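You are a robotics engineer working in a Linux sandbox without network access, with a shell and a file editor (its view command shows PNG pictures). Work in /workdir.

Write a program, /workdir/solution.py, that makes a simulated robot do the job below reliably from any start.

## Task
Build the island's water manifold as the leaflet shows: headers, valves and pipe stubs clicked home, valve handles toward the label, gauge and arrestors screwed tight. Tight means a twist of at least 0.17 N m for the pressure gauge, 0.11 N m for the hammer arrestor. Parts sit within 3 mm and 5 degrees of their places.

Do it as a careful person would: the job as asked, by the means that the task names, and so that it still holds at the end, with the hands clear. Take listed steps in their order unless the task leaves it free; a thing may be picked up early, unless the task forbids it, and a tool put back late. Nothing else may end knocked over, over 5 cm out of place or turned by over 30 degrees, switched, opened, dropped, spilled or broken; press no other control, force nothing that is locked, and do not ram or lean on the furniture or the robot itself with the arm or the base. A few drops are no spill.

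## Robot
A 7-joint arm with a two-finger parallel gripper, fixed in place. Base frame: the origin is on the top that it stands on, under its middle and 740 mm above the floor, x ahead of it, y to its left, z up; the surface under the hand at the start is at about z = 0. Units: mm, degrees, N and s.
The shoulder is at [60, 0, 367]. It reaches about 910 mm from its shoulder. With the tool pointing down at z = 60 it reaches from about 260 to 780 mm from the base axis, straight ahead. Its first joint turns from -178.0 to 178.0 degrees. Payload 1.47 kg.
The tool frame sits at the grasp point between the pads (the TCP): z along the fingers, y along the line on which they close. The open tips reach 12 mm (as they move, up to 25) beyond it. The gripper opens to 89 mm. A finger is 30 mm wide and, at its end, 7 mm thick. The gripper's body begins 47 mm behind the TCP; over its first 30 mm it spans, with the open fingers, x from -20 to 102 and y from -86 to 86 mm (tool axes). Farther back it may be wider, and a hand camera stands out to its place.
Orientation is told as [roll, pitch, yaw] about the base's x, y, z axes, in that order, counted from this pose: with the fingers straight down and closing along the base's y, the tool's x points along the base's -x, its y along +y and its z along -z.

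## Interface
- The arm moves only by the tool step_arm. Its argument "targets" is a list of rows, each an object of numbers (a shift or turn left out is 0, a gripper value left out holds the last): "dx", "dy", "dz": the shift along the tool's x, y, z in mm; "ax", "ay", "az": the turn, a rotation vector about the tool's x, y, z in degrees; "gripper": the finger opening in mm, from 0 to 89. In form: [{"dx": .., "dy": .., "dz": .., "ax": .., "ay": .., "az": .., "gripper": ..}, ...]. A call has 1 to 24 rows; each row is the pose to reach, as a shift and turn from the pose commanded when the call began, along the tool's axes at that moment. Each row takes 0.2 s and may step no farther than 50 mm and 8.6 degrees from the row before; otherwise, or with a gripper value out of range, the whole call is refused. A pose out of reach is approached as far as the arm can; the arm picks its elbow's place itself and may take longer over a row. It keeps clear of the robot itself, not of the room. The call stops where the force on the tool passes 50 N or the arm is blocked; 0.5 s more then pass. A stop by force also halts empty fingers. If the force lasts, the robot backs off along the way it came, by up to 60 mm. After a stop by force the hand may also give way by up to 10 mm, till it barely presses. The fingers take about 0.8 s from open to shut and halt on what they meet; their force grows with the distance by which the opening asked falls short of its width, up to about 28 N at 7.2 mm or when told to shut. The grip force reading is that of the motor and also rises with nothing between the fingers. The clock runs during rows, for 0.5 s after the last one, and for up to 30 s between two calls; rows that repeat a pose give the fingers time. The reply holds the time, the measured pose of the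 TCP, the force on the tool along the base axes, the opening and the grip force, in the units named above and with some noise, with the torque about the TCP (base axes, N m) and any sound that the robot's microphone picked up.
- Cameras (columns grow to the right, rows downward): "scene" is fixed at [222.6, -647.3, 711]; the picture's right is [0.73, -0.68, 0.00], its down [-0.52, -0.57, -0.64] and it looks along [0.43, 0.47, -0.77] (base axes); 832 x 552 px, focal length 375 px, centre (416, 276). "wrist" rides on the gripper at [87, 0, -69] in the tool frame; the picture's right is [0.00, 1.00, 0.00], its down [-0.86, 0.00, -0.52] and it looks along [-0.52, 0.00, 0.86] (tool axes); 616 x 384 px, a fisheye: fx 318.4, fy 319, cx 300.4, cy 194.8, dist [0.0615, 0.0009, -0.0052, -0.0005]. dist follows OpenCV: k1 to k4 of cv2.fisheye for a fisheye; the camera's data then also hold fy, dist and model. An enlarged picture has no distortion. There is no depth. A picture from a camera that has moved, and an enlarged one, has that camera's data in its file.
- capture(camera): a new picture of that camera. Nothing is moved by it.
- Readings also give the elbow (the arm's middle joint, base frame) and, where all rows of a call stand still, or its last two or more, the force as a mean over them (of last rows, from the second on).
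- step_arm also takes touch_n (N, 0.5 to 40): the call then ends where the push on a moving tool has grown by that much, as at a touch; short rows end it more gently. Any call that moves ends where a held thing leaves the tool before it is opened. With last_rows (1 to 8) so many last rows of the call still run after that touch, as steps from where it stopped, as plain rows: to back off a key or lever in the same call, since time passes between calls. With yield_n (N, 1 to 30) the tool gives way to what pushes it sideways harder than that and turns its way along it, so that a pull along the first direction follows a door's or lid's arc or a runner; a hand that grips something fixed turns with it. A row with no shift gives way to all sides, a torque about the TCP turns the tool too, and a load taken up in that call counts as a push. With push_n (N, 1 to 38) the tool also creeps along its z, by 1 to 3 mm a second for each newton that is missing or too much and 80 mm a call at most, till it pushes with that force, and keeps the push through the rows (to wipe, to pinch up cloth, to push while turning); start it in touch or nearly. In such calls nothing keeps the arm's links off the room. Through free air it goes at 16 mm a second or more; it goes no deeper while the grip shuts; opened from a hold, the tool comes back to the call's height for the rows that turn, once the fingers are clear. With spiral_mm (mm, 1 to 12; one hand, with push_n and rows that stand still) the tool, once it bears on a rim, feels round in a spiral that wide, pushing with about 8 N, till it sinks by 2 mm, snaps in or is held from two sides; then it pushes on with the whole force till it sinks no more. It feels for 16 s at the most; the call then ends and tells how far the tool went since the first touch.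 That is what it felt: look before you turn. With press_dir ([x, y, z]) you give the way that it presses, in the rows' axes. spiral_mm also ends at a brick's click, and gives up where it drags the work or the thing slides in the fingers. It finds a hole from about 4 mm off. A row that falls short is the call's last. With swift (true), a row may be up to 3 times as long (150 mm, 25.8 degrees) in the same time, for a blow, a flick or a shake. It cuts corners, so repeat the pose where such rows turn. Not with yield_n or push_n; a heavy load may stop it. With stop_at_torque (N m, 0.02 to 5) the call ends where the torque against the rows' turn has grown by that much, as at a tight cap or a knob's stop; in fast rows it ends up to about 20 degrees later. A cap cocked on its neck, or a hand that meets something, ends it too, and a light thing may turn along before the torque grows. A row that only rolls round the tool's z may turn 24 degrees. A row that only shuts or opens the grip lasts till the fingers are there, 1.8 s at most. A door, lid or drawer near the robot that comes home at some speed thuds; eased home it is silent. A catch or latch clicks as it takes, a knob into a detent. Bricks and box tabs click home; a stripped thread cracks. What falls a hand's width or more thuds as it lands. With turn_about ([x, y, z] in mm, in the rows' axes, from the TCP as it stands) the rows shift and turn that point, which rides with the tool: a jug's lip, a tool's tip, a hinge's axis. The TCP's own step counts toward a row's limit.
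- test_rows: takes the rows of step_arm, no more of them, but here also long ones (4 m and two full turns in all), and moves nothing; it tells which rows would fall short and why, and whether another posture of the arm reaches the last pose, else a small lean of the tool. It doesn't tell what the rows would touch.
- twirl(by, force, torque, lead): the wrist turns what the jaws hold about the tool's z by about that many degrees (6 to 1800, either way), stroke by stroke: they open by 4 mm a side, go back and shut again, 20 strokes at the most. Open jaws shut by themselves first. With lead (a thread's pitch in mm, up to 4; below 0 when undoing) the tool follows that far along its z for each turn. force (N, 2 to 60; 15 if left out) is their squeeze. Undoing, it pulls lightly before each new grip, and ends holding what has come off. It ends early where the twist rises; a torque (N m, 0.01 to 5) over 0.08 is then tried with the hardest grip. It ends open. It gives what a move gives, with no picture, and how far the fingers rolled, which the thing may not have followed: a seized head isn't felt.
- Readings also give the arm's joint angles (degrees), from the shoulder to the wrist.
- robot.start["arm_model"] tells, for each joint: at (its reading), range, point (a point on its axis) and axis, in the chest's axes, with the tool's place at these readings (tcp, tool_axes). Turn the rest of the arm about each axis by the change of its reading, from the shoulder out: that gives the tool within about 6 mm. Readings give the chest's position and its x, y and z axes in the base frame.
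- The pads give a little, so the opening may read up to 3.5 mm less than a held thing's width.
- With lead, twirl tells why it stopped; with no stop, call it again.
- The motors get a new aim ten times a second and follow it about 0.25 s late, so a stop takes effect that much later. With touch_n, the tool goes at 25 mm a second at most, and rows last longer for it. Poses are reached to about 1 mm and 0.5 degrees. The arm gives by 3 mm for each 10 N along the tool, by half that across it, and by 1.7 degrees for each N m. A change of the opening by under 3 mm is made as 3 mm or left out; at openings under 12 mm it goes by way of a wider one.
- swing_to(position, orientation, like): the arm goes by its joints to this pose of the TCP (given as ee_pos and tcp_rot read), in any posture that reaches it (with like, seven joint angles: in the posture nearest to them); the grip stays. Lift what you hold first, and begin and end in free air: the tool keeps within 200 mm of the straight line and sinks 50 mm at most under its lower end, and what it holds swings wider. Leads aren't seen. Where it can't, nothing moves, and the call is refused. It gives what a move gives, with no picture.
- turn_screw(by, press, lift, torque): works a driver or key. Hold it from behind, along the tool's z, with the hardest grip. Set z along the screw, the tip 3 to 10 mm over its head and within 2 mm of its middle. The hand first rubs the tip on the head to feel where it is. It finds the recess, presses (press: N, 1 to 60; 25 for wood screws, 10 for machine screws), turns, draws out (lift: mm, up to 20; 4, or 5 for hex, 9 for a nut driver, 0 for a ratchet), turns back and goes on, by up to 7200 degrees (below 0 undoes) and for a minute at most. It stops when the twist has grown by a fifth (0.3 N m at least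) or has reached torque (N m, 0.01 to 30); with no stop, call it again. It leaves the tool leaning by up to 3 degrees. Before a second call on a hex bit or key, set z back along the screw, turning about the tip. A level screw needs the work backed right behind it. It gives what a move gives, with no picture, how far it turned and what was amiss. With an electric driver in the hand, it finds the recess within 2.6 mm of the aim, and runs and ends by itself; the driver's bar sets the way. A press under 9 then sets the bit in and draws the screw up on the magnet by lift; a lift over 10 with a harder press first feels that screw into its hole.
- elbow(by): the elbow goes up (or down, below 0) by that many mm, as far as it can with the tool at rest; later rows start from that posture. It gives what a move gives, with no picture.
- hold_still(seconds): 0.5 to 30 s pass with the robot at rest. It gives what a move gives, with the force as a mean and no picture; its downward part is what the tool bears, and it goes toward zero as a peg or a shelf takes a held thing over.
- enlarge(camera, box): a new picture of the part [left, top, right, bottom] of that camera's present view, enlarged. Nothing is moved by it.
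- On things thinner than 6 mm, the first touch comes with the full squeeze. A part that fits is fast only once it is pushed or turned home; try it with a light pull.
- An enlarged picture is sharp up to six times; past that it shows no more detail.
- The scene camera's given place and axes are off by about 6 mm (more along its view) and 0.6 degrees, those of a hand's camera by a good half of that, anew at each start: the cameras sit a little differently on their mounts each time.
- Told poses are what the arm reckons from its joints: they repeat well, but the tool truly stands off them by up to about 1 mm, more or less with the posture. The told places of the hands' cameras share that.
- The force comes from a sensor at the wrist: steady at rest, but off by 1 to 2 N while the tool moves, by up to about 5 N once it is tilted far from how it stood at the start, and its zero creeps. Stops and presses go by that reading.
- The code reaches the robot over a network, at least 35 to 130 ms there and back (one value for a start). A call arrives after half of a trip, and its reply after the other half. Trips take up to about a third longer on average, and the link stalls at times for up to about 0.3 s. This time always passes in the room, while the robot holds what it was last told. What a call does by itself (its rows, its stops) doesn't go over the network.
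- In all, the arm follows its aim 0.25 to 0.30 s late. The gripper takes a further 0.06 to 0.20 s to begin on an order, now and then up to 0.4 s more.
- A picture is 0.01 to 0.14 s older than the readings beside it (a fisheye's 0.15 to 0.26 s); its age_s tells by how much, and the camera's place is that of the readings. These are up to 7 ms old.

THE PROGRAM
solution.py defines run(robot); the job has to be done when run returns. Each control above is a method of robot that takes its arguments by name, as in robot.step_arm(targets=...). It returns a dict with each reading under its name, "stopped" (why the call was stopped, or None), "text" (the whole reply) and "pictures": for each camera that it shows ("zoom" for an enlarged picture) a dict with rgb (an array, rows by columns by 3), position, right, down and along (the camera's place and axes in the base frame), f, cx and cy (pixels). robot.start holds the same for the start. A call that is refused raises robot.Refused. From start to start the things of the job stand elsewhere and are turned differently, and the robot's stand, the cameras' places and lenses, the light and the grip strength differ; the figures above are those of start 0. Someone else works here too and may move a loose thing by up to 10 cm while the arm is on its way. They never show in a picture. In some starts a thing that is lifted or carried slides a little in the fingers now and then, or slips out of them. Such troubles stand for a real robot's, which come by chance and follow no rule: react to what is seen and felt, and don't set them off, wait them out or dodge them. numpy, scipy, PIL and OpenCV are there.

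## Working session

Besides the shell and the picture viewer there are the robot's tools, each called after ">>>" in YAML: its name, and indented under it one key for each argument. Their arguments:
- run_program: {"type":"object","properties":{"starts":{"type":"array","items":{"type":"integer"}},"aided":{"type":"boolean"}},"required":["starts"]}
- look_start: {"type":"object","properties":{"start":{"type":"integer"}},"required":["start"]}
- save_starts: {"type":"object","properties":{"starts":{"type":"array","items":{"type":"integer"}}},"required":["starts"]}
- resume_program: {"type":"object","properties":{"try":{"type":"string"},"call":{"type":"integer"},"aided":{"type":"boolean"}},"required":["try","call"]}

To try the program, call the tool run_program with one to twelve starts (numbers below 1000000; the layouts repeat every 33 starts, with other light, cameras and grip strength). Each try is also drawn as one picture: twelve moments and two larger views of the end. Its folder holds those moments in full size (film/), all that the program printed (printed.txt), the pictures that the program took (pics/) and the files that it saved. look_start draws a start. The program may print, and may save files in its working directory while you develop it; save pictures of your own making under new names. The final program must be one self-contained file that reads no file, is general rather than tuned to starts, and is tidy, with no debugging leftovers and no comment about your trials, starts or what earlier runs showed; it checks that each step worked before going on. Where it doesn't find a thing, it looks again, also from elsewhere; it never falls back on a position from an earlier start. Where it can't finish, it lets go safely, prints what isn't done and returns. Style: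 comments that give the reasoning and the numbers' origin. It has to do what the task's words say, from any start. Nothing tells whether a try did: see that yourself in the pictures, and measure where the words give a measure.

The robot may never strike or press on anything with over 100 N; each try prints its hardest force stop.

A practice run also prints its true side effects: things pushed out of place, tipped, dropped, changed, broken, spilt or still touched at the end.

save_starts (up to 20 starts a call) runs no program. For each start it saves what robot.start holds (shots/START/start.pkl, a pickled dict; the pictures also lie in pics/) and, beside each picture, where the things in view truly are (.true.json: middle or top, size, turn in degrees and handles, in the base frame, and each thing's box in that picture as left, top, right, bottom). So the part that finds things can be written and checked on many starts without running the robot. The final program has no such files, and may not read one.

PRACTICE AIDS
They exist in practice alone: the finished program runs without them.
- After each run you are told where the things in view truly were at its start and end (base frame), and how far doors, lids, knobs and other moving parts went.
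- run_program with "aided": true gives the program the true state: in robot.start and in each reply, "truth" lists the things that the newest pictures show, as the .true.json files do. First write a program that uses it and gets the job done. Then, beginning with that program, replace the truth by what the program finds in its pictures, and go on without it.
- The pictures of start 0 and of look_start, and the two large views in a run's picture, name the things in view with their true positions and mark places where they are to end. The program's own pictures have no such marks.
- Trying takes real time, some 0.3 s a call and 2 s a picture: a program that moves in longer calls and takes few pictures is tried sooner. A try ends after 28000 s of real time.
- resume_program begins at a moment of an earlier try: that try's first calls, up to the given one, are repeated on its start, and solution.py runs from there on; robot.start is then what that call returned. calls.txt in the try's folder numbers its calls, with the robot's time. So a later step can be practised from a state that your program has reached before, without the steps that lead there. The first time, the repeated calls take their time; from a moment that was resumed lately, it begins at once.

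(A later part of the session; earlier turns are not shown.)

```bash
cd /workdir && cat src/35_search.py src/40_kinematics.py src/45_grasps.py
```

```text
# ---------------------------------------------------------------------------------------------
# Finding things
# ---------------------------------------------------------------------------------------------

PAIRS = 64
BENCH = (680, 500)  # what lies farther than this from the board's middle is off the bench
# Support and likeness add up to 1.3 or more for a thing in plain view, and under 1 for look-alikes.
SURE, LIKELY = 1.25, 1.05


@functools.cache
def probes(kind, rest, lean):
    """Pairs of points, one on a material and one just off it, as a slanting look would see them.

    lean is the look's slope in quarters. Returns the materials' numbers and points in the kind's
    own frame: first all inner ones, then all outer ones.
    """
    look = inverse(kind.rests[rest]) @ frame((0, 0, 0), (lean[0] / 4, lean[1] / 4, -1), X)
    corners = carry(inverse(look), kind.corners)
    gap = max(3.5, kind.radius / 18)
    step = np.sqrt(np.ptp(corners[:, 0]) * np.ptp(corners[:, 1])) / 40
    low, high = corners.min(0) - gap - 3 * step, corners.max(0) + gap + 3 * step
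    grid = np.stack(np.meshgrid(np.arange(low[0], high[0], step), np.arange(low[1], high[1], step),
                                [low[2]], indexing="ij"), -1)[:, :, 0]
    depth, piece = first_hit([(kind.solids, inverse(look))], grid.reshape(-1, 3), Z[None])
    seen = np.array([solid.colour for solid in kind.solids] + [""])[piece].reshape(grid.shape[:2])
    groups = []
    for number, material in enumerate(MATERIALS):
        if (seen == material).sum() < 6:
            continue
        inset, nearest = distance_transform_edt(seen == material, return_indices=True)
        inner = np.argwhere((inset >= min(gap / 2 / step + 0.5, 0.7 * inset.max()))
                            & (inset <= 2 * gap / step))
        rim = nearest[:, inner[:, 0], inner[:, 1]].T
        outer = np.rint(rim + unit(rim - inner) * (gap / step - 0.5)).astype(int)
        keep = seen[tuple(outer.T)] != material
        level = depth.reshape(seen.shape)[tuple(inner.T)][:, None] * Z
        groups.append(np.column_stack([np.full(len(inner), number), grid[tuple(inner.T)] + level,
                                       grid[tuple(outer.T)] + level])[keep])
    # Small patches tell much for their size, so each material counts by the root of its area.
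    shares = np.concatenate([np.full(len(group), max(1, len(group)) ** -0.5) for group in groups])
    chosen = np.vstack(groups)[np.random.default_rng(0).choice(len(shares), PAIRS, p=shares / shares.sum())]
    return np.tile(chosen[:, 0].astype(int), 2), carry(look, np.vstack([chosen[:, 1:4], chosen[:, 4:]]))


def probe_pixels(view, kind, T):
    """The materials and pixels of the probes for a thing at this pose."""
    rest = int(np.argmax([R[2, :3] @ T[2, :3] for R in kind.rests]))
    ray = kind.rests[rest][:3, :3] @ T[:3, :3].T @ (T[:3, 3] - view.eye)
    lean = np.clip(np.rint(4 * ray[:2] / max(-ray[2], 1)), -6, 6)
    materials, points = probes(kind, rest, tuple(lean))
    return materials, view.pixels(carry(T, points))


def contrasts(maps, materials, pixels):
    """For each pair: how much more the inner pixel shows the material. NaN where one is hidden."""
    at = np.clip(np.rint(pixels).astype(int), 0, np.array(maps.shape[:0:-1]) - 1)
    values = maps[materials, at[..., 1], at[..., 0]]
    return np.clip(values[..., :PAIRS] - values[..., PAIRS:], 0, 1)


def likeness(views, kind, T):
    """How well (0 to 1) the views show the thing there, and how much of it the best one takes in."""
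    totals, weights, best = np.zeros(len(MATERIALS)), np.full(len(MATERIALS), 1e-9), 0.0
    for view in views:
        materials, pixels = probe_pixels(view, kind, T)
        values = contrasts(view.maps, materials, pixels)
        seen = np.isfinite(values)
        nearness = (400 / np.linalg.norm(T[:3, 3] - view.eye)) ** 4
        np.add.at(totals, materials[:PAIRS][seen], nearness * values[seen])
        np.add.at(weights, materials[:PAIRS][seen], nearness)
        best = max(best, seen.mean())
    # A look-alike mostly lacks one of the materials, so the weakest of the main ones counts extra.
    weakest = (totals / weights)[weights > 0.12 * weights.sum()].min()
    return 0.7 * totals.sum() / weights.sum() + 0.3 * weakest, best


def sweep(view, kind, rest, level, free):
    """Tries a resting thing at all free pixels and turns. Returns the best (score, pose) pairs."""
    R = kind.rests[rest]
    above = carry(R, kind.solids[0].middle) + 400 * Z
    key = kind.solids[first_hit([(kind.solids, R)], above, -Z[None])[1][0]]
    key = kind.solids[0] if key.colour == "plain" else key
    anchor = carry(R, key.middle)
    size = kind.radius * view.focal[0] / view.eye[2]  # in pixels
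    stride = max(2, int(size / 28))
    shown = view.maps[MATERIALS.index(key.colour)]
    shown = np.nan_to_num(shown, nan=np.nanmedian(shown))
    if key.colour in ("white", "black"):
        shown = shown - cv2.blur(shown, (int(4 * size),) * 2)
    free = free & (cv2.dilate(shown, np.ones((5, 5))) > 0.4)  # spread over glare and print
    seeds = np.argwhere(free[::stride, ::stride])[:, ::-1] * stride
    step = np.clip(500 / kind.radius, 4, 12)
    yaws = [0] if kind.round and abs(R[2, 2]) > 0.99 else np.arange(0, 360, step)
    turned = [turn(Z, yaw) @ shifted(R, -anchor) for yaw in yaws]
    tiles = seeds // (20 * min(stride, 3)) @ [1, 1000]
    found = []
    for tile in np.unique(tiles):
        own = seeds[tiles == tile]
        place = view.on_level(own.mean(0), level + anchor[2])
        materials, pixels = zip(*[probe_pixels(view, kind, shifted(T, place)) for T in turned])
        values = contrasts(view.maps, np.array(materials), pixels + (own - own.mean(0))[:, None, None])
        scores = np.nan_to_num(values, nan=0.2).mean(-1)
        places = view.on_level(own, level + anchor[2])
        for _ in range(2):
            seed, yaw = np.unravel_index(scores.argmax(), scores.shape)
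            found.append((scores[seed, yaw], shifted(turned[yaw], places[seed])))
            scores[np.linalg.norm(places - places[seed], axis=1) < 20] = 0
    return [entry for entry in found if entry[0] > 0.27]


def resting_freedoms(kind, T, slack=1.0):
    """A thing slides and turns freely on its surface; slack lets it lean or lie higher."""
    middle = T[:3, 3]
    lean = slack * 60 / kind.radius
    freedoms = [(X, None, 10), (Y, None, 10), (Z, None, slack * 40 / kind.radius), (Z, middle, 10),
                (X, middle, lean), (Y, middle, lean)]
    return freedoms + ([(T[:3, 2], middle, 8 * slack)] if kind.name == "valve" else [])


class Thing:
    """A thing that has been seen. Once built in, it is no longer free to be anywhere else."""

    def __init__(self, kind, T, built=False):
        self.kind, self.pose, self.built = kind, T, built
        self.clicked, self.mishaps = False, 0

    @property
    def body(self):
        return self.kind.solids, self.pose

    @property
    def place(self):
        return self.pose[:3, 3]

    @property
    def points(self):
        return carry(self.pose, self.kind.points)

    def gap(self, points):
        """How far each point lies outside the thing."""
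        own = carry(inverse(self.pose), points)
        return np.min([solid.outside(own) for solid in self.kind.solids], axis=0)


def neighbours(things, kind, T):
    """The bodies that are near enough to hide a part of a thing at this pose."""
    return [thing.body for thing in things
            if np.linalg.norm(thing.place - T[:3, 3]) < thing.kind.radius + kind.radius + 60
            or thing.kind is LEAFLET]


def overlap(one, other):
    """Whether a piece of one lies in the other. Stubs do stand in their holder."""
    cores = carry(one.pose, [solid.middle for solid in one.kind.solids])
    return other.gap(cores).min() < 1 and (one.kind.name, other.kind) != ("stub", PIPE_HOLDER)


def alike(kind, A, B):
    """Whether two poses show the same thing lying the same way."""
    here, there = (carry(T, [solid.middle for solid in kind.solids]) for T in (A, B))
    apart = np.linalg.norm(here[:, None] - there, axis=2).min(1).max()
    return apart < max(10, kind.radius / 8) and abs(abs(A[2, 2]) - abs(B[2, 2])) < 0.3


def best_views(views, kind, T, count):
    def worth(view):
        return likeness([view], kind, T)[1] ** 2 * view.focal[0] / np.linalg.norm(T[:3, 3] - view.eye)
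    return sorted(views, key=worth, reverse=True)[:count]


def locate(views, kind, known, wanted, least=LIKELY):
    """Finds up to so many more things of this kind. The views have the known ones struck out."""
    boards = [thing for thing in known if thing.kind is BOARD]
    checked = []

    def check(rests):
        candidates = []
        if kind is LEAFLET and boards:
            # It is too large and too printed for the sweep to be sure of; it faces the work.
            candidates = [(1, boards[0].pose @ pose((x, y, -BOARD_TOP)) @ turn(Z, yaw)) for x, y, yaw in
                          itertools.product(range(-120, 121, 20), range(150, 311, 20), range(-20, 21, 4))]
        for view in views:
            on_board = view.covered([board.body for board in boards])
            for rest in rests:
                candidates += sweep(view, kind, rest, 0, view.unexplained & ~on_board)
                candidates += sweep(view, kind, rest, BOARD_TOP, view.unexplained & on_board)
        candidates = [entry for entry in candidates
                      if all((np.abs(carry(inverse(board.pose), entry[1][:3, 3])[:2]) < BENCH).all()
                             for board in boards)]
        candidates.sort(key=lambda entry: -entry[0] - likeness(views, kind, entry[1])[0])
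        tried = []
        for _, T in candidates:
            if any(overlap(Thing(kind, T), thing) for thing in known) or any(alike(kind, T, old) for old in tried):
                continue
            fitted, met = fit(best_views(views, kind, T, 3), kind.solids, T, resting_freedoms(kind, T),
                              max(6, kind.radius / 12), neighbours(known, kind, T))
            tried.append(T)
            checked.append((met + likeness(views, kind, fitted)[0], Thing(kind, fitted)))
            note(kind, "candidate", fitted[:3, 3], fitted[:3, 2], round(met, 2), round(checked[-1][0] - met, 2))  #DBG
            if len(tried) >= (wanted + 2 if len(best(SURE)) == wanted else 3 * wanted + 6):
                break

    def best(least):
        chosen = []
        for merit, thing in sorted(checked, key=lambda entry: -entry[0]):
            if merit > least and not any(overlap(thing, other) for other in chosen):
                chosen.append(thing)
        return chosen[:wanted]

    check(range(kind.usual))
    if len(best(LIKELY)) < wanted and len(kind.rests) > kind.usual:
        check(range(kind.usual, len(kind.rests)))
    found = best(least)
    for view in views:
        view.strike_out(found)
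    return found


def in_view(view, thing, others):
    """The share of a thing that a view takes in, with nothing else in front of it."""
    points = thing.points[::len(thing.kind.points) // 80]
    depths = np.linalg.norm(points - view.eye, axis=1)
    nearer = first_hit(others + view.hiders, view.eye, unit(points - view.eye))[0] < depths - 2
    return (view.shows(view.pixels(points)) & ~nearer).mean()


def at_rest(kind, T, level):
    """The pose nearest to T in which the thing rests on a surface at this height."""
    def unlike(rest):
        tipped = abs(rest[2, 2] - T[2, 2]) if kind.round else angle_between(rest[2, :3], T[2, :3]) / 57
        return tipped + abs(level + rest[2, 3] - T[2, 3]) / 100

    if kind.name in ("valve", "stub") and min(kind.rests, key=lambda rest: -rest[2, :3] @ T[2, :3])[2, :3] @ T[2, :3] < 0.3:
        T = T @ END_OVER_END
    rest = min(kind.rests, key=unlike)
    lengthwise = 2 if abs(rest[2, 2]) < 0.9 else 0
    yaw = azimuth(T[:3, lengthwise]) - azimuth(rest[:3, lengthwise])
    return pose((*T[:2, 3], level)) @ turn(Z, yaw) @ rest


def refit(views, thing, others, level):
    """A loose thing's pose and support: resting on this level, unless it clearly leans on something."""
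    kind = thing.kind
    T = at_rest(kind, thing.pose, level)
    flat, flat_met = fit(views, kind.solids, T, resting_freedoms(kind, T, 0.5), 7, others)
    if flat_met > 0.85:
        return flat, flat_met
    tipped, met = fit(views, kind.solids, thing.pose, resting_freedoms(kind, thing.pose, 4), 7, others)
    return (tipped, met) if met > flat_met + 0.1 else (flat, flat_met)


def bench_grey(pictures):
    """The camera's colour cast, from the grey bench that fills most of the pictures' middles."""
    rgb = np.vstack([cv2.blur(np.float32(rgb), (5, 5))[60:-60:4, 120:-120:4].reshape(-1, 3)
                     for rgb in pictures])
    rgb = rgb[(rgb.min(1) > 35) & (rgb.max(1) < 235)]
    tints = rgb / rgb.mean(1, keepdims=True)
    grey = np.ones(3)
    for spread in (0.4, 0.25, 0.15, 0.1):
        grey = np.median(tints[np.ptp(tints / grey, axis=1) < spread], axis=0)
    return grey

# ---------------------------------------------------------------------------------------------
# The arm's kinematics (link vectors and ranges as robot.start["arm_model"] gives them)
# ---------------------------------------------------------------------------------------------

SHOULDER = np.array([60.0, 0, 367])
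UPPER_ARM = np.array([52.5, 0, 293])
FOREARM = np.array([-77.5, 0, 342.5])
WRIST_TO_TOOL = np.array([-76, 0, 246.8])
RANGES = np.array([[-175, 175], [-116, 118], [-175, 175], [-3, 181], [-175, 175], [-95, 178],
                   [-175, 175]])
FINGERS_DOWN = pose(rotation=np.diag([-1.0, 1, -1]))  # where roll, pitch and yaw count from


def about(axis, radians):
    """Rotation matrices about the y (1) or z (2) axis, for an array of angles."""
    a, b = (axis + 1) % 3, (axis + 2) % 3
    R = np.zeros(np.shape(radians) + (3, 3))
    R[..., axis, axis] = 1
    R[..., a, a] = R[..., b, b] = np.cos(radians)
    R[..., b, a] = np.sin(radians)
    R[..., a, b] = -R[..., b, a]
    return R


def forward(joints):
    """For rows of joint angles: the tool's poses, and the frames of the forearm and the wrist."""
    a = np.radians(np.atleast_2d(joints)).T
    upper = about(2, a[0]) @ about(1, a[1]) @ about(2, a[2])
    fore = upper @ about(1, a[3])
    wrist = fore @ about(2, a[4]) @ about(1, a[5])
    frames = np.tile(np.eye(4), (3, a.shape[1], 1, 1))
    frames[:, :, :3, :3] = wrist @ about(2, a[6] + np.pi), fore, wrist
    frames[1, :, :3, 3] = SHOULDER + upper @ UPPER_ARM
    frames[2, :, :3, 3] = frames[1, :, :3, 3] + fore @ FOREARM
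    frames[0, :, :3, 3] = frames[2, :, :3, 3] + wrist @ WRIST_TO_TOOL
    return frames


def postures(T, rolls=np.arange(-168.0, 169, 2)):
    """Joint angles that give this tool pose: for each angle of the last joint, in closed form.

    The last joint fixes the wrist's centre, its distance from the shoulder fixes the elbow's
    angle, and the arm then swivels till the forearm stands square to the sixth joint's axis.
    """
    wrist = T[:3, :3] @ about(2, -np.radians(rolls) - np.pi)
    span = T[:3, 3] - wrist @ WRIST_TO_TOOL - SHOULDER
    upper, fore = np.linalg.norm(UPPER_ARM), np.linalg.norm(FOREARM)
    cosine = ((span ** 2).sum(1) - upper ** 2 - fore ** 2) / (2 * upper * fore)
    bend = (np.arccos(np.clip(cosine, -1, 1)) + np.arctan2(UPPER_ARM[0], UPPER_ARM[2])
            - np.arctan2(FOREARM[0], FOREARM[2]))
    elbow = about(1, bend)
    own_span = unit(UPPER_ARM + elbow @ FOREARM)
    own_side = np.cross(Y, own_span)
    own = np.stack([own_span, own_side, np.cross(own_span, own_side)], 1)
    span, hinge = unit(span), wrist[:, :, 1]
    lean = (hinge * span).sum(1)
    across = unit(hinge - lean[:, None] * span)
    swivel = -(elbow[:, :, 2] * own_span).sum(1) * lean / (
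        (elbow[:, :, 2] * own_side).sum(1) * (hinge * across).sum(1) + 1e-9)
    real = (np.abs(cosine) < 1) & (np.abs(swivel) < 1)
    rest = np.sqrt(np.clip(1 - swivel ** 2, 0, 1))[:, None] * np.cross(span, across)
    found = []
    for side in (swivel[:, None] * across + rest, swivel[:, None] * across - rest):
        A = np.stack([span, side, np.cross(span, side)], 2) @ own
        B = (A @ elbow).transpose(0, 2, 1) @ wrist
        for s in (1, -1):
            found.append(np.column_stack([
                np.arctan2(s * A[:, 1, 2], s * A[:, 0, 2]), s * np.arccos(np.clip(A[:, 2, 2], -1, 1)),
                np.arctan2(s * A[:, 2, 1], -s * A[:, 2, 0]), bend, np.arctan2(-B[:, 0, 1], B[:, 1, 1]),
                np.arctan2(-B[:, 2, 0], B[:, 2, 2]), np.radians(rolls)])[real])
    joints = np.degrees(np.vstack(found))
    return joints[allowed(joints)]


def nearest_posture(T, joints, tolerance=0.3):
    """The posture that the arm comes to when it moves from these joint angles to T, or None."""
    joints = np.array(joints, float)
    for _ in range(20):
        tools = forward(joints + np.vstack([np.zeros(7), 0.01 * np.eye(7)]))[0]
        turns = Rotation.from_matrix(T[:3, :3] @ tools[:, :3, :3].transpose(0, 2, 1)).as_rotvec()
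        misses = np.hstack([T[:3, 3] - tools[:, :3, 3], 300 * turns])
        if np.linalg.norm(misses[0]) < tolerance:
            return joints if allowed(joints[None])[0] else None
        free = ramp(room(joints), 3, 12)  # a joint near its end takes no part
        slopes = (misses[0] - misses[1:]) / 0.01 * free[:, None]
        step = free * (slopes @ np.linalg.solve(slopes.T @ slopes + 0.1 * tolerance * np.eye(6), misses[0]))
        joints += step / max(1, np.abs(step).max() / 4)
    return None


def allowed(joints):
    """Within range, and not of the kinds that swing_to refuses: elbow far back, hand folded in."""
    return ((room(joints).min(1) > 2) & (joints[:, 1] > -33) & (joints[:, 1] < 85)
            & (np.abs(joints[:, 2]) < 100) & (joints[:, 5] < 120))


def room(joints):
    """Degrees left to the nearer end of each joint's range."""
    return np.minimum(joints - RANGES[:, 0], RANGES[:, 1] - joints)


def strain(joints):
    """Low for an easy posture: elbow up, wrist not flipped, no joint near its end, not stretched."""
    return ((joints[:, 2] / 50) ** 2 + (joints[:, 4] / 110) ** 2 + ramp(joints[:, 3], 50, 25) * 4
            + (ramp(room(joints), 22, 0) ** 2).sum(1) * 3)

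# ---------------------------------------------------------------------------------------------
# Grasps
# ---------------------------------------------------------------------------------------------

class Grasp:
    """The tool's pose in a thing's frame, the width that it closes on, and how poor a hold it is."""

    def __init__(self, T, width, cost):
        self.pose, self.width, self.cost = T, width, cost


# Holds on round parts: the tool's slant from the part's axis, the height of the fingertips'
# middle on that axis, and a cost. A lying part has to be stood up, so its best holds slant by
# 50 to 60 degrees: the hand then clears both the bench and the header. On a valve the fingers
# stay on the cuff, over the handle.
HOLDS = {
    "valve": (26.3, [(0, 12, 0), (25, 15, 0.3), (40, 18, 0.8), (50, 19.5, 0.3), (60, 21, 0), (70, 22.5, 0.3),
                     (90, 23.5, 0.5)]),
    "stub": (16, [(0, 27, 0), (20, 25, 0.2), (35, 22, 0.4), (50, 18, 0.6), (60, 12, 0.8), (90, 0, 1)]),
    "arrestor": (25, [(0, 29, 0), (25, 26, 0.2), (40, 12, 0.5), (50, 5, 0), (50, 22, 0.4), (60, 8, 0.1),
                      (60, 24, 0.5), (60, -10, 0.5), (70, 10, 0.5), (90, 5, 0.5), (90, 28, 1), (90, -12, 1),
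                      (115, 8, 1), (130, 8, 1), (180, -14, 1)]),
    "gauge": (50.8, [(0, 13, 0), (20, 11, 0.1), (35, 10, 0.2), (50, 10, 0.4), (65, 11, 0.7), (90, 12, 1),
                     (120, 12, 0.5), (130, 11, 0.5), (150, 10, 0.5), (180, 8, 0.5)]),
}


def slanted(slant, height, depth, width, flip):
    """A hold on a cylinder about z, from its +x side; the tips' middle is depth past the axis."""
    tip = turn(Y, slant) @ frame((0, 0, 0), -Z, flip * X)
    return pose((-depth, 0, height)) @ tip @ pose(-Z * fingertip(width))


def round_grasps(kind, T):
    """Holds from all sides of a round part; of one that lies, only those from above."""
    width, holds = HOLDS[kind.name]
    ends = (UPRIGHT, END_OVER_END) if kind.name in ("valve", "stub") else (UPRIGHT,)
    holds = list(itertools.product(ends, holds, (1, -1)))
    if abs(T[2, 2]) > 0.9:
        return [Grasp(end @ turn(Z, side) @ slanted(slant, height, 3 if slant % 180 else 0, width, flip), width, cost)
                for end, (slant, height, cost), flip in holds for side in range(0, 360 if slant % 180 else 180, 20)]
    found = []

    def add(end, side, hold, width, cost, spare):
        """Draws the hold back, by spare at most, till the fingers stay 2.2 mm over the bench."""
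        turned = end @ turn(Z, azimuth((T @ end)[2, :3]) + side)
        tips = np.vstack([solid.corners for opening in (width, width + 8) for solid in finger_shapes(opening)])
        back = max(0, 2.2 - carry(T @ turned @ hold, tips)[:, 2].min()) / (T @ turned)[2, 0]
        if back < spare:
            found.append(Grasp(turned @ pose(X * back) @ hold, width, cost + 2 * ramp(back / spare, 0.5, 1)))

    for (end, (slant, height, cost), flip), side in itertools.product(holds, (0, -10, 10, -20, 20, -30, 30)):
        # The lower corner of a tip, 15 mm from its middle, has to pass the axis by 2 mm.
        spare = 2 + 15 * abs(np.cos(np.radians(slant)))
        add(end, side, slanted(slant, height, 4, width, flip), width, cost + abs(side) / 30, spare)
    if kind.name == "valve":
        # One that lies along a wall, or far out, can still be taken by its two ends.
        for side, aside, flip in itertools.product(range(-48, 49, 8), (0, -7, 7, -13, 13), (1, -1)):
            hold = frame((fingertip(60) - 8, aside, 0), -X, flip * Y)
            add(UPRIGHT, side, hold, 60, 1 + abs(aside) / 15 + abs(side) / 60, 14)
    return found


@functools.cache
def header_grasps(kind):
    """Holds on the tube. Its weight and its two clips both have their middle near x = 5."""
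    found = []
    for x, roll, pitch, flip in itertools.product(
            (5, -6, -18, 18, 30, 41, 55, -35), (0, -20, 20, -38, 38, -52, 52, -70, 70, -90, 90),
            (0, -20, 20, -35, 35), (1, -1)):
        hold = turn(X, roll) @ turn(Y, -90) @ slanted(90 + pitch, -x, 6 if roll % 90 == 0 else 3, 28.4, flip)
        found.append(Grasp(hold, 28.4, abs(x - 5) / 30 + abs(pitch) / 40 + abs(roll) / 50))
    return found


def grasps(kind, T):
    """The grasps of a thing at this pose that come from above, the firmest first."""
    found = []
    for grasp in header_grasps(kind) if kind.name == "header" else round_grasps(kind, T):
        tilt = angle_between((T @ grasp.pose)[:3, 2], -Z)
        if tilt < 62:
            found.append(Grasp(grasp.pose, grasp.width, grasp.cost + ramp(tilt, 42, 62)))
    return sorted(found, key=lambda grasp: grasp.cost)
```

```bash
cd /workdir && cat src/50_planning.py src/60_arm.py
```

```text
# ---------------------------------------------------------------------------------------------
# Planning
# ---------------------------------------------------------------------------------------------

LIFT = 70  # straight moves to and from a thing are this long
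SIDE_LIMIT = 700  # the bench ends 600 mm each side of the board; a wall and a next bench follow
CAMERA = frame((87, 0, -69), (-0.517, 0, 0.856), Y)  # in the tool frame
STAND_POINTS = np.vstack([solid.surface(9) for solid in STAND])
# The arm as balls: (frame of forward(), centre, radius).
ARM_BALLS = [(1, (0, 0, 0), 72), (1, (-70, 0, 70), 60), (1, (-77, 0, 150), 55), (1, (-77, 0, 230), 55),
             (2, (0, 0, 0), 62), (2, (-76, 0, 0), 58), (2, (-76, 0, 45), 46)]


@functools.cache
def hand_points(width, coarse=False):
    """Points on the fingers, and on the rest of the hand, in the tool frame."""
    shapes = finger_shapes(width)
    return (np.vstack([solid.surface(9 if coarse else 3) for solid in shapes[:4]]),
            np.vstack([solid.surface(18 if coarse else 9) for solid in shapes[4:] + HAND_BODY]))


@functools.cache
def own_tree(kind):
    return cKDTree(kind.points)


def leaves_room(kind, grasp):
    """Whether the hand, 3 mm a side from the hold, is clear of the thing's other parts."""
    fingers, body = (carry(grasp.pose, points) for points in hand_points(round(grasp.width + 6)))
    return (own_tree(kind).query(fingers, distance_upper_bound=2)[0].min() > 1.5
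            and own_tree(kind).query(body, distance_upper_bound=6)[0].min() > 5)


class Stance:
    """A pose of the tool at a thing, with the opening, the way out and the posture at its end."""

    def __init__(self, tool, opening, way, joints, cost):
        self.tool, self.opening, self.way, self.joints, self.cost = tool, opening, way, joints, cost

    @property
    def above(self):
        return shifted(self.tool, self.way * LIFT)


class Space:
    """What the robot has to keep clear of: the things, its own stand, the bench and the sides."""

    def __init__(self, things, floor=0):
        self.things, self.floor = things, floor
        self.board = next((thing.pose for thing in things if thing.kind is BOARD), None)
        self.tree = cKDTree(np.vstack([STAND_POINTS] + [thing.points for thing in things]))
        self.known = {}

    def gaps(self, points, limit):
        """Each point's distance from all but the bench, up to the limit."""
        gaps = np.minimum(self.tree.query(points, distance_upper_bound=limit)[0], limit)
        if self.board is not None:
            gaps = np.minimum(gaps, SIDE_LIMIT - np.abs((points - self.board[:3, 3]) @ self.board[:3, 0]))
        return gaps

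    def arm_gaps(self, joints, held):
        """For rows of joint angles: the arm's distance from all else, and from these points of the hand."""
        frames = forward(joints)
        centres = np.stack([frames[k, :, :3, :3] @ centre + frames[k, :, :3, 3] for k, centre, _ in ARM_BALLS], 1)
        radii = np.array([radius for _, _, radius in ARM_BALLS])
        gaps = (np.minimum(self.gaps(centres, 130), centres[..., 2] - self.floor) - radii).min(1)
        upper_arm = SHOULDER + np.linspace(0, 1, 5)[:, None] * (frames[1, :, None, :3, 3] - SHOULDER)
        links = np.concatenate([upper_arm, centres[:, 1:4]], 1) - frames[0, :, None, :3, 3]
        own = cKDTree(held).query(links @ frames[0, :, :3, :3])[0].min(1) - 58
        return np.minimum(gaps, own)

    def hand_cost(self, T, width, way):
        """0 where the hand has ample room all the way out from this pose, inf where it has none."""
        fingers, body = (carry(T, points) for points in hand_points(width))
        if fingers[:, 2].min() < 1.2 or body[:, 2].min() < 6:
            return np.inf
        finger_gap, body_gap = 4.5, 16
        for out in (0, 12, 30, 50, LIFT):
            finger_gap = min(finger_gap, self.gaps(fingers + out * way, finger_gap).min())
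            body_gap = min(body_gap, self.gaps(body + out * way, body_gap).min())
            if finger_gap < 1.5 or body_gap < 5:
                return np.inf
        return 2 * ramp(finger_gap, 4.5, 1.5) ** 2 + 2 * ramp(body_gap, 16, 5) ** 2

    def posture(self, T, way, width):
        """The cost of the easiest posture at T, and that posture at the end of the way out."""
        options = postures(T)
        if len(options):
            gaps = self.arm_gaps(options, hand_points(width, True)[1])
            costs = np.where(gaps > 5, strain(options) + 2 * ramp(gaps, 30, 5) ** 2, np.inf)
            above = nearest_posture(shifted(T, way * LIFT), options[costs.argmin()])
            if above is not None:
                return costs.min(), above
        return np.inf, None

    def stance(self, T, width):
        """How the hand can close on, or let go of, something this wide at T; None if it can't."""
        key = (width, T.round(1).tobytes())
            self.known[key] = None
            way = unit(Z - T[:3, 1] * T[2, 1])  # as near to straight up as the fingers allow
            tight, wide = round(width + 6), round(width + 11)
            # Wide fingers forgive more, but only the tight ones show that nothing else lies between.
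            if self.hand_cost(T, tight, way) < np.inf:
                cost, opening = min((self.hand_cost(T, wide, way), wide), (self.hand_cost(T, tight, way), tight))
                effort, joints = self.posture(T, way, opening)
                if effort < np.inf:
                    self.known[key] = Stance(T, opening, way, joints, cost + effort)

    def put(self, grasp, goals, joints=None):
        """The best (cost, goal, stance) for a thing in this grasp, of (cost, pose) goals; or None."""
        best = None
        for cost, goal in sorted(goals, key=lambda entry: entry[0]):
            if best and cost >= best[0] - 0.3:
                break
            T = goal @ grasp.pose
            stance = self.stance(T, grasp.width) if T[2, 2] < -0.25 else None
            if stance:
                # Turning the wrist over needs a high, wide swing, which is best done empty-handed.
                swing = 0 if joints is None else np.abs(stance.joints - joints)[2:6].max() / 120
                if not best or cost + stance.cost + swing < best[0]:
                    best = (cost + stance.cost + swing, goal, stance)
        return best

    def transfer(self, kind, T, goals, first=False):
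        """The best (cost, grasp, stance, goal) that takes a thing from T to a goal in one go, or None."""
        best = None
        for grasp in grasps(kind, T):
            if best and (first or grasp.cost > best[0] - 0.5):
                break
            if not any((goal @ grasp.pose)[2, 2] < -0.25 for _, goal in goals):
                continue
            pick = self.stance(T @ grasp.pose, grasp.width)
            if pick and (not best or grasp.cost + pick.cost < best[0] - 0.3) and leaves_room(kind, grasp):
                put = self.put(grasp, goals, pick.joints)
                if put and (not best or grasp.cost + pick.cost + put[0] < best[0]):
                    best = (grasp.cost + pick.cost + put[0], grasp, pick, put[1])
        return best

    def stroke(self, T, width, wanted):
        """For turning what the tool holds at T about z: (start pose, posture above it, angle) or None.

        The angle has the sign of the wanted one, and is as much of it as the hand has room for.
        """
        opening = round(width + 10)
        turned = {spin: T @ turn(Z, spin) for spin in range(0, 360, 15)}
        costs = {spin: self.hand_cost(turned[spin], opening, Z) for spin in turned}
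        body = hand_points(opening, True)[1]
        best = None
        for first, count in itertools.product(turned, (10, 8, 6, 4, 2, 1)):
            angle = np.sign(wanted) * min(15 * count, abs(wanted))
            cost = (max(costs[(first + 15 * k * int(np.sign(wanted))) % 360] for k in range(count + 1))
                    + (min(abs(wanted), 150) - abs(angle)) / 40)
            if 15 * count > abs(wanted) + 29 or cost >= (best[0] if best else np.inf):
                continue
            options = postures(turned[first])
            ends = [options + np.eye(7)[6] * angle * share for share in (0, 0.5, 1)]
            if len(options):
                gaps = np.min([self.arm_gaps(joints, body) for joints in ends], axis=0)
                efforts = np.where(allowed(ends[-1]) & (gaps > 5), cost + 2 * ramp(gaps, 30, 5) ** 2
                                   + np.maximum(strain(ends[0]), strain(ends[-1])), np.inf)
                above = nearest_posture(shifted(turned[first], Z * 45), options[efforts.argmin()])
                if above is not None and efforts.min() < (best[0] if best else np.inf):
                    best = (efforts.min(), turned[first], above, angle)
        return best and best[1:]

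    def free_spots(self, near):
        """The four best places on the bench to set something down: roomy, in easy reach, near."""
        grid = np.stack(np.meshgrid(np.arange(-470, 471, 30), np.arange(-240, 301, 30), [-BOARD_TOP]), -1)
        spots = carry(self.board, grid.reshape(-1, 3))
        room = cKDTree(self.tree.data[:, :2]).query(spots[:, :2])[0]
        reach = np.linalg.norm((spots - SHOULDER)[:, :2], axis=1)
        worth = (np.minimum(room, 160) - np.maximum(np.abs(reach - 440) - 100, 0)
                 - 0.05 * np.linalg.norm(spots - near, axis=1))
        chosen = []
        for _ in range(4):
            chosen.append(spots[worth.argmax()])
            worth[np.linalg.norm(spots - chosen[-1], axis=1) < 110] = -np.inf
        return chosen

    def layovers(self, thing, goals):
        """(cost, pose) pairs for setting a thing down, by how well it can go on from there."""
        kind, found = thing.kind, []
        for spot in self.free_spots(thing.place):
            for rest, yaw in itertools.product(kind.perches, range(0, 360, 30)):
                T = pose(spot) @ turn(Z, yaw) @ rest
                if self.gaps(carry(T, kind.points), 25).min() < 25:
                    continue
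                onward = self.transfer(kind, T, goals, first=True) if goals else None
                found.append((onward[0] if onward else 20, T))
                if onward and kind.name == "header":
                    # Let go 14 degrees short of upright, it drops onto its feet.
                    found += [(onward[0] + 0.5, pose(spot) @ turn(Z, yaw) @ kind.resting(turn(X, lean)))
                              for lean in (-14, 14)]
            if sum(cost < 20 for cost, _ in found) >= 12:
                break
        return found

    def way_out(self, thing, tool, width):
        """The shifts that bring a held thing out from under the plate, if it lies there."""
        points = thing.points

        def roofed(shift, heights):
            return any(PLATE.outside(points + shift + Z * height).min() < 3 for height in heights)

        if not roofed(0, range(0, 105, 15)):
            return []
        hand = carry(tool, np.vstack(hand_points(round(width), True)))
        options = []
        for lift, length, bearing in itertools.product((26, 12, 2), (25, 50, 90, 140), range(0, 360, 30)):
            slide = Z * lift + heading(bearing) * length
            if roofed(0, [lift]) or roofed(slide - heading(bearing) * 8, range(0, 105, 15)):
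                continue
            path = [slide - heading(bearing) * length * share for share in (0.7, 0.35, 0)]
            if min(self.gaps(hand + shift, 5).min() for shift in path) == 5 and len(postures(shifted(tool, slide))):
                brushed = sum((self.gaps(points + shift, 3) < 3).sum() for shift in path)
                options.append((length + 5 * brushed - lift, lift, tuple(slide)))
        return [Z * min(options)[1], np.array(min(options)[2])] if options else None

    def route(self, start, end, width, load):
        """Joint angles to pass through from start to end, with these points of a held thing."""
        held = np.vstack(hand_points(round(width), True) + (load,))

        def gaps(joints):
            tools = forward(joints)[0]
            points = held @ tools[:, :3, :3].transpose(0, 2, 1) + tools[:, None, :3, 3]
            hand = np.minimum(self.gaps(points, 40), points[..., 2] - self.floor).min(1)
            return np.minimum(hand, self.arm_gaps(joints, held) + 15)

        @functools.cache
        def risk(a, b):
            steps = np.linspace(a, b, int(np.abs(np.subtract(a, b)).max() / 3) + 2)
            room = gaps(steps)
            return 60 * (ramp(room, 40, 10) ** 2).sum() if room.min() > least else np.inf

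        def ways_up(joints):
            """From a posture: as it is, or straight up; and from there with the elbow drawn high."""
            ways = [[joints]]
            for height in (70, 150, 240):
                above = nearest_posture(shifted(forward(joints)[0, 0], Z * height), ways[-1][-1], 20)
                ways += [ways[-1] + [above]] if above is not None else []
            for way, share in itertools.product(ways[::2], (0.4, 1)):
                high = way[-1].copy()
                high[[1, 3]] += share * ((min(high[1], -15), 105) - high[[1, 3]])
                high[5] -= (high - way[-1])[[1, 3]].sum() * np.cos(np.radians(high[4]))
                ways += [way + [high]] if allowed(high[None])[0] else []
            return ways

        def length(path):
            return np.abs(np.diff(path, axis=0)).max(1).sum() + 20 * len(path)

        least = min(12, gaps(np.array([start, end])).min() - 3)
        best, chosen = np.inf, None
        for path in sorted((out + back[::-1] for out in ways_up(start) for back in ways_up(end)), key=length):
            if length(path) > best:
                break
            cost = length(path) + sum(risk(tuple(a), tuple(b)) for a, b in itertools.pairwise(path))
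            if cost < best:
                best, chosen = cost, path[1:]
        return chosen

    def lookout(self, point, distance, joints, bearing=None, roll=None):
        """A posture from which the wrist camera sees the point: from above, or from this bearing."""
        hiders = [(STAND, np.eye(4))] + [thing.body for thing in self.things if thing.kind is LEAFLET]
        options = []
        for slant, side in [(0, 0)] + list(itertools.product((18, 35), range(0, 360, 45))):
            back = Z * np.cos(np.radians(slant)) + heading(side) * np.sin(np.radians(slant))
            wanted = Z if bearing is None else unit(Z + 0.55 * heading(bearing))
            eye = point + back * distance
            if first_hit(hiders, eye, -back[None])[0][0] < distance - 20:
                continue
            for turned in range(0, 360, 45):
                T = frame(eye, -back, heading(turned)) @ inverse(CAMERA)
                found = postures(T, np.arange(-168.0, 169, 4))
                if len(found):
                    costs = strain(found) + np.abs(found - joints).max(1) / 150
                    twist = 0 if roll is None else angle_between(heading(turned), heading(roll)) / 30
                    options.append((costs.min() + angle_between(back, wanted) / 12 + twist, found[costs.argmin()]))
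        hand = np.vstack(hand_points(89, True))
        for _, option in sorted(options, key=lambda entry: entry[0]):
            points = carry(forward(option)[0, 0], hand)
            if min(self.gaps(points, 30).min(), points[:, 2].min() - self.floor, self.arm_gaps(option, hand)[0] + 10) > 25:
                return option
        return None

# ---------------------------------------------------------------------------------------------
# Driving the arm
# ---------------------------------------------------------------------------------------------

class Setback(Exception):
    """A step has not worked; the hand is to get clear, and the step is to be tried afresh."""


class Arm:
    """The robot's controls in terms of poses, with the latest readings."""

    def __init__(self, robot):
        self.robot = robot
        self.mount, self.grey = np.eye(4), np.ones(3)
        self.snaps = 0
        self.read(robot.start)
        self.lens = View(robot.start["pictures"]["wrist"], self.tool, self.mount, self.grey, [])

    def read(self, reply):
        turned = Rotation.from_euler("xyz", reply["tcp_rot"], degrees=True).as_matrix()
        self.tool = pose(reply["ee_pos"], turned) @ FINGERS_DOWN
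        self.joints = np.array(reply["joint angles"], float)
        self.force = np.array(reply.get("mean force") or reply["force"], float)
        self.torque, self.width = np.array(reply["torque"], float), reply["width"]
        self.stopped = reply.get("stopped")
        self.snaps += "snap" in str(reply.get("heard"))

    def call(self, control, **arguments):
        reply = getattr(self.robot, control)(**arguments)
        self.read(reply)
        trace(self, control, arguments, reply)  #DBG
        return reply

    def rest(self):
        self.call("hold_still", seconds=0.5)

    def grip(self, width):
        self.call("step_arm", targets=[{"gripper": float(np.clip(width, 0, 89))}])

    def move(self, T, step=30, **options):
        """Goes straight to T in rows of this length; ends early where the robot stops the call."""
        while True:
            way = inverse(self.tool) @ T
            whole = np.r_[way[:3, 3], rotation_vector(way)]
            count = int(max(np.linalg.norm(whole[:3]) / step, np.linalg.norm(whole[3:]) / 6)) + 1
            rows = [dict(zip(("dx", "dy", "dz", "ax", "ay", "az"), (whole * (i + 1) / count).tolist()))
                    for i in range(min(count, 24))]
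            before = self.tool
            self.call("step_arm", targets=rows, **options)
            if count <= 24 or self.stopped or np.abs(self.tool - before).max() < 1:
                return

    def shift(self, by, step=30, **options):
        self.move(shifted(self.tool, by), step, **options)

    def miss(self, T):
        """How far the tool is from T, in mm; a degree counts as 2 mm."""
        way = inverse(self.tool) @ T
        return max(np.linalg.norm(way[:3, 3]), 2 * np.linalg.norm(rotation_vector(way)))

    def settle(self, T):
        """Goes to a pose in free air near things, feeling its way, and mends what it misses by."""
        for _ in range(3):
            self.move(T, 5, touch_n=6)
            if self.miss(T) < 0.7:
                return
        if self.miss(T) > 3:
            raise Setback("the hand was held up on its way")

    def hop(self, joints, halvings=4):
        """With a load, swing_to refuses a path that tilts the tool much; half of it tilts less."""
        T = forward(joints)[0, 0]
        angles = Rotation.from_matrix((T @ FINGERS_DOWN)[:3, :3]).as_euler("xyz", degrees=True)
        try:
            self.call("swing_to", position=T[:3, 3].tolist(), orientation=angles.tolist(), like=joints.tolist())
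        except self.robot.Refused as refusal:
            note("   refused", self.joints, joints, str(refusal)[:90])  #DBG
            if halvings and np.abs(joints - self.joints).max() > 8:
                self.hop((self.joints + joints) / 2, halvings - 1)
                self.hop(joints, halvings - 1)
            else:
                self.move(T)
        if self.miss(T) > 25:
            raise Setback("the arm did not get where it was sent")

    def follow(self, route, holding):
        """Goes through these postures in hops that are short enough to keep to the planned path."""
        width = self.width
        for end in route:
            start = self.joints
            count = int(np.abs(end - start).max() / (35 if holding else 50)) + 1
            for joints in np.linspace(start, end, count + 1)[1:]:
                if np.abs(joints - self.joints).max() > 1.5:
                    self.hop(joints)
                if holding and self.width < width - 6:
                    raise Setback("the part slipped out of the fingers")

    def look(self, point=None, radius=None):
        """A view from the wrist: the whole picture, or what lies within the radius of a point."""
        self.rest()  # the fisheye's picture is up to 0.26 s old
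        hiders = [(finger_shapes(round(self.width)), self.tool), (STAND, np.eye(4))]
        if point is None:
            picture = self.robot.capture(camera="wrist")["pictures"]["wrist"]
        else:
            # The camera rides on the tool, so the first picture's lens serves for any pose.
            lens, point = self.lens, carry(self.lens.tool @ inverse(self.mount) @ inverse(self.tool), point)
            half = np.clip(lens.focal[0] * np.arctan(radius / np.linalg.norm(point - lens.eye)), 32, lens.size[1] / 2)
            middle = np.clip(lens.pixels(point), half, lens.size - half)
            corners = np.r_[middle - half, middle + half].astype(int).tolist()
            picture = self.robot.enlarge(camera="wrist", box=corners)["pictures"]["zoom"]
        return View(picture, self.tool, self.mount, self.grey, hiders)
```

```bash
cd /workdir && cat src/70_bench.py
```

```text
# ---------------------------------------------------------------------------------------------
# Keeping track of the things on the bench, and moving them
# ---------------------------------------------------------------------------------------------

CONFIRMED = 0.5  # the share of its outline that has to show where a thing is thought to be
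OVER_ALL = 300  # the leaflet, the tallest thing, is 265 mm high
# Six looks from 520 mm cover the bench; in the board's frame.
SURVEY = [(-400, -110), (-400, 230), (0, 230), (400, 230), (400, -110), (0, 0)]


class Bench:
    """What is known of the bench, and the handling of its parts."""

    def __init__(self, robot):
        self.arm = Arm(robot)
        self.things = []
        self.held, self.hold = None, None  # the part in the fingers, and its pose in the tool's frame
        self.traces = []  # the places at which things were lost from sight

    @property
    def board(self):
        return self.things[0].pose

    def others(self, thing):
        return [other for other in self.things if other is not thing]

    def space(self, without=None):
        """The obstacles. Till the leaflet has been found, the arm stays above its height."""
        seen = any(thing.kind is LEAFLET for thing in self.things)
        return Space(self.others(without or self.held), 0 if seen else OVER_ALL)

    def missing(self, kind):
        return kind.count - sum(thing.kind is kind for thing in self.things)

    def travel(self, joints):
        load = carry(self.hold, self.held.kind.points[::4]) if self.held else np.zeros((0, 3))
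        route = self.space().route(self.arm.joints, joints, self.arm.width, load)
        if route is None:
            raise Setback("no clear way for the arm")
        self.arm.follow(route, self.held is not None)

    def go_and_look(self, point, distance, radius=None, **wishes):
        """A view of a point from above; of all round it, unless a radius is given."""
        if self.arm.width < 85:
            self.arm.grip(89)
        space = self.space()
        for further in (0, 70, 150):
            joints = space.lookout(point, distance + further, self.arm.joints, **wishes)
            if joints is not None:
                self.travel(joints)
                return self.arm.look(point, radius) if radius else self.arm.look()
        raise Setback("no place to look from")

    # ----- finding things -----

    def survey(self):
        """Finds the board, calibrates the camera on it, and finds all the rest."""
        arm, views = self.arm, []
        for bearing in (0, -35, 35):
            views.append(self.go_and_look(heading(bearing) * 340, 520, roll=bearing - 90))
            views = self.balanced(views)
            self.things = locate(views, BOARD, [], 1)
            if self.things:
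                break
        else:
            raise Setback("the board is nowhere to be seen")
        views = self.balanced(views + list(self.views_of_bench(SURVEY[:-1])))
        self.adjust_camera(views)
        for view in views:
            view.strike_out(self.things)
        self.add_missing(views)
        # Only close views from several sides tell the camera's place from its turn.
        along = azimuth(self.board[:3, 0])
        close = [self.go_and_look(self.board[:3, 3], 260, 200, bearing=along + side, roll=along + roll)
                 for side, roll in ((0, 90), (90, 0), (180, 270), (90, 180))]
        self.adjust_camera(views + close)
        self.review(views + close, self.things)
        self.restock(KINDS)
        note("mount", arm.mount[:3, 3], rotation_vector(arm.mount) * 10, "board", self.board[:3, 3], azimuth(self.board[:3, 0]), "grey", (arm.grey * 100).round())  #DBG
        pickle.dump([(KINDS.index(t.kind), t.pose) for t in self.things], open("things.pkl", "wb"))  #DBG

    def views_of_bench(self, places):
        places = [carry(self.board, (*place, -BOARD_TOP)) for place in places]
        if np.linalg.norm(places[-1] - self.arm.tool[:3, 3]) < np.linalg.norm(places[0] - self.arm.tool[:3, 3]):
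            places.reverse()
        for place in places:
            yield self.go_and_look(place, 520, roll=azimuth(place - SHOULDER) - 90)

    def balanced(self, views):
        """The same views with the colour cast that they show taken out."""
        self.arm.grey = bench_grey([view.picture["rgb"] for view in views])
        return [View(view.picture, view.tool, self.arm.mount, self.arm.grey, view.hiders) for view in views]

    def adjust_camera(self, views):
        board = self.things[0]
        others = [thing.body for thing in self.others(board)]
        board.pose, self.arm.mount, met = calibrate(views, board.pose, others)
        note("calibrated", met, self.arm.mount[:3, 3], rotation_vector(self.arm.mount) * 10, board.place)  #DBG
        board.built = True
        if met < CONFIRMED:
            raise Setback("the board does not show clearly")

    def add_missing(self, views, least=LIKELY):
        for kind in KINDS:
            if self.missing(kind):
                found = locate(views, kind, self.things, self.missing(kind), least)
                note("found", kind, len(found), "of", self.missing(kind), *[t.place.round() for t in found])  #DBG
                self.things += found

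    def level(self, thing):
        """The height of what lies under a loose thing: the board or the bench."""
        return BOARD_TOP if (np.abs(carry(inverse(self.board), thing.place)[:2]) < (180, 108)).all() else 0

    def confirm(self, views, thing):
        """Refines a loose thing's pose. False if it should show in the views but doesn't, None if hidden."""
        others = neighbours(self.others(thing), thing.kind, thing.pose)
        shares = [in_view(view, thing, others) for view in views]
        ranked = sorted(zip(shares, views), key=lambda entry: np.linalg.norm(entry[1].eye - thing.place) / (entry[0] + 0.01))
        useful = [view for share, view in ranked if share > 0.35][:3]
        if not useful:
            return None
        T, met = refit(useful, thing, others, self.level(thing))
        note("  confirm", thing.kind, thing.place, met, max(shares), off(thing.pose, T), to="fits.txt")  #DBG
        if met >= CONFIRMED:
            thing.pose = T
        return True if met >= CONFIRMED else False if max(shares) > 0.6 else None

    def forget(self, thing):
        note("lost sight of", thing.kind, thing.place)  #DBG
        self.things.remove(thing)
        self.traces.append(thing.place * (1, 1, 0))

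    def review(self, views, things):
        """Brings these things up to date, and forgets those that are no longer where they were."""
        for thing in [thing for thing in things if not thing.built]:
            if self.confirm(views, thing) is False and thing.kind is not LEAFLET:
                self.forget(thing)

    def restock(self, kinds):
        """Looks for things of these kinds that are missing: where they were lost, then all over."""
        def looks():
            while self.traces:
                place = self.traces.pop()
                yield self.go_and_look(place, 380)
                yield self.go_and_look(place, 300, bearing=azimuth(place - SHOULDER) + 100)
            yield from self.views_of_bench(SURVEY)

        views, more = [], looks()
        while any(self.missing(kind) for kind in kinds):
            view = next(more, None)
            if view is None:
                # What is left may lie in shadow: take a poorer match, to be checked from close by.
                self.add_missing(views, 0.9)
                break
            self.review([view], [thing for thing in self.things if np.linalg.norm(thing.place - view.eye) < 560])
            view.strike_out(self.things)
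            views.append(view)
            self.add_missing(views[-2:])
        self.traces.clear()

    def inspect(self, thing):
        """Looks over a part and its surroundings. Returns the view."""
        view = self.go_and_look(thing.place, 180 + thing.kind.radius)
        self.review([view], [other for other in self.things
                             if np.linalg.norm(other.place - thing.place) < 140 + other.kind.radius + thing.kind.radius])
        if self.traces:
            raise Setback("something is no longer where it was")
        return view

    # ----- taking and setting down -----

    def pick(self, thing, grasp, stance, overview):
        """Takes a part and lifts it clear."""
        arm, planned = self.arm, thing.pose
        self.travel(stance.joints)
        arm.grip(max(stance.opening, 50))  # the camera looks through between the fingers
        view = arm.look(thing.place, thing.kind.radius + 25)
        if self.confirm([view], thing) is False:
            self.forget(thing)
            raise Setback(f"the {thing.kind} is no longer where it was")
        alone = thing.pose
        if np.linalg.norm(alone[:3, 3] - planned[:3, 3]) < 3:
            self.confirm([view, overview], thing)
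        note("  pick", thing.kind, thing.place, "alone", off(planned, alone), "both", off(planned, thing.pose))  #DBG
        # The plan moves with the part over the bench, but keeps its height and its slant.
        lengthwise = 2 if abs(planned[2, 2]) < 0.9 else 0
        yaw = 0 if thing.kind.round and lengthwise == 0 else (
            azimuth(thing.pose[:3, lengthwise]) - azimuth(planned[:3, lengthwise]) + 180) % 360 - 180
        shift = (thing.place - planned[:3, 3]) * (1, 1, 0)
        if np.linalg.norm(shift) > 5 or abs(yaw) > 6:
            raise Setback(f"the {thing.kind} has shifted")
        thing.pose = pose(shift) @ turn(Z, yaw, planned[:3, 3]) @ planned
        T = thing.pose @ grasp.pose
        exit_shifts = self.space(thing).way_out(thing, T, grasp.width)
        if exit_shifts is None:
            raise Setback(f"the {thing.kind} is stuck under the robot's plate")
        arm.grip(stance.opening)
        arm.settle(shifted(T, stance.way * 32))
        arm.move(T, 2.5, touch_n=5)
        if arm.miss(T) > 3:
            raise Setback(f"the fingers met something on their way to the {thing.kind}")
        aim = carry(inverse(arm.tool), T[:3, 3])
        arm.grip(0)
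        note("  gripped", arm.width, "of", grasp.width, "aim", aim, "F", arm.force, "tilt", angle_between(T[:3, 2], -Z), "open", stance.opening)  #DBG
        if not grasp.width - 4 < arm.width < grasp.width + 2:
            arm.grip(stance.opening)
            raise Setback(f"the fingers did not close on the {thing.kind}")
        # Closing has drawn the part into the middle between the fingers.
        self.held, self.hold = thing, pose(aim * (1, 0, 1)) @ inverse(grasp.pose)
        for shift in exit_shifts:
            arm.move(shifted(T, shift), 4, touch_n=15)
        arm.move(shifted(T, sum(exit_shifts[-1:]) + Z * 30), 5, touch_n=20)
        if arm.stopped:
            raise Setback(f"the {thing.kind} does not come free")
        arm.move(shifted(T, sum(exit_shifts[-1:]) * (1, 1, 0) + stance.way * LIFT) if exit_shifts else shifted(T, stance.way * LIFT), 20)

    def still_held(self):
        if self.arm.width < 9:
            raise Setback("the part slipped out of the fingers")

    def check_hold(self):
        """Measures how the part sits in the fingers, in which it may have slid or tipped."""
        self.still_held()
        arm, kind = self.arm, self.held.kind
        T = arm.tool @ self.hold
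        view = arm.look(T[:3, 3], min(kind.radius + 12, 110))
        T = arm.tool @ self.hold
        across, closing, along = arm.tool[:3, :3].T
        pads = carry(arm.tool, Z * (fingertip(arm.width) - 8))
        others = neighbours(self.others(self.held), kind, T)
        best = (0, T)
        for slack, tip in ((1, 0), (3, 0), (3, -12), (3, 12), (3, -25), (3, 25)):
            freedoms = [(across, None, 1.5 * slack), (along, None, 1.5 * slack), (closing, None, 0.3),
                        (closing, pads, 2 * slack), (across, pads, 0.4), (along, pads, 0.4)]
            if not kind.round:
                freedoms.append((T[:3, 0 if kind.name == "header" else 2], T[:3, 3], 2 * slack))
            fitted, met = fit([view], kind.solids, turn(closing, tip, pads) @ T, freedoms, 4 * slack, others)
            note("  hold", kind, slack, tip, met, "tool d", arm.tool[:3, :3].T @ (fitted - T)[:3, 3], "r", arm.tool[:3, :3].T @ rotation_vector(fitted @ inverse(T)))  #DBG
            best = (met, fitted) if met > best[0] + 0.08 else best
            if best[0] > 0.75:
                break
        if best[0] < 0.4:
            raise Setback(f"the {kind} can't be made out in the fingers")
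        self.hold = inverse(arm.tool) @ best[1]

    def bring(self, goals, height):
        """Carries the held part to this height over the best goal. Returns that goal and the stance."""
        width = self.arm.width
        for looked in (False, True):
            self.still_held()
            put = self.space().put(Grasp(inverse(self.hold), round(width), 0), goals, self.arm.joints)
            if put is None:
                raise Setback(f"the {self.held.kind} can't be put there as it is held")
            _, goal, stance = put
            if self.arm.miss(stance.above) > 60 + LIFT * looked:
                self.travel(stance.joints)
                looked = False
            self.arm.settle(shifted(stance.tool, Z * height))
            if not looked:
                self.check_hold()
            # The goal stays unless the part has slid so far that another is better.
            goals = [(cost - 2 * (T is goal), T) for cost, T in goals]
        return goal, stance

    def let_go(self, stance):
        """Opens the fingers and draws the hand back."""
        self.held.pose = self.arm.tool @ self.hold
        self.held = None
        self.arm.grip(stance.opening)
        self.arm.shift(stance.way * 20, 4, touch_n=12)
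        self.arm.shift(stance.way * (LIFT - 20), 15, touch_n=12)

    def set_down(self, goals):
        """Sets the held part down on the bench, gently, at one of these goals."""
        thing = self.held
        goal, stance = self.bring(goals, 35)
        T = goal @ inverse(self.hold)
        self.arm.move(shifted(T, -Z * 0.5), 2, touch_n=4)
        note("  set down", thing.kind, goal[:3, 3], "short by", self.arm.tool[2, 3] - T[2, 3], self.arm.force)  #DBG
        self.let_go(stance)
        thing.pose = at_rest(thing.kind, thing.pose, 0)

    def recover(self):
        """After a setback: frees the hand of what it holds, and gets it clear."""
        arm = self.arm
        if self.held and arm.width < 9:
            self.held.pose = arm.tool @ self.hold
            self.forget(self.held)
            self.held = None
        if self.held:
            try:
                arm.shift(Z * 40, 5, touch_n=15)
                self.set_down(self.space().layovers(self.held, []))
            except Setback as setback:
                note("  recover:", setback)  #DBG
                if arm.width > 9:
                    arm.shift(-Z * arm.tool[2, 3], 3, touch_n=4)
                    arm.grip(arm.width + 10)
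                self.held.pose = arm.tool @ self.hold
                self.forget(self.held)
                self.held = None
        if arm.tool[2, 3] < 200:
            arm.shift(unit(Z - arm.tool[:3, 1] * arm.tool[2, 1]) * min(LIFT, 200 - arm.tool[2, 3]), 6, touch_n=15)
```

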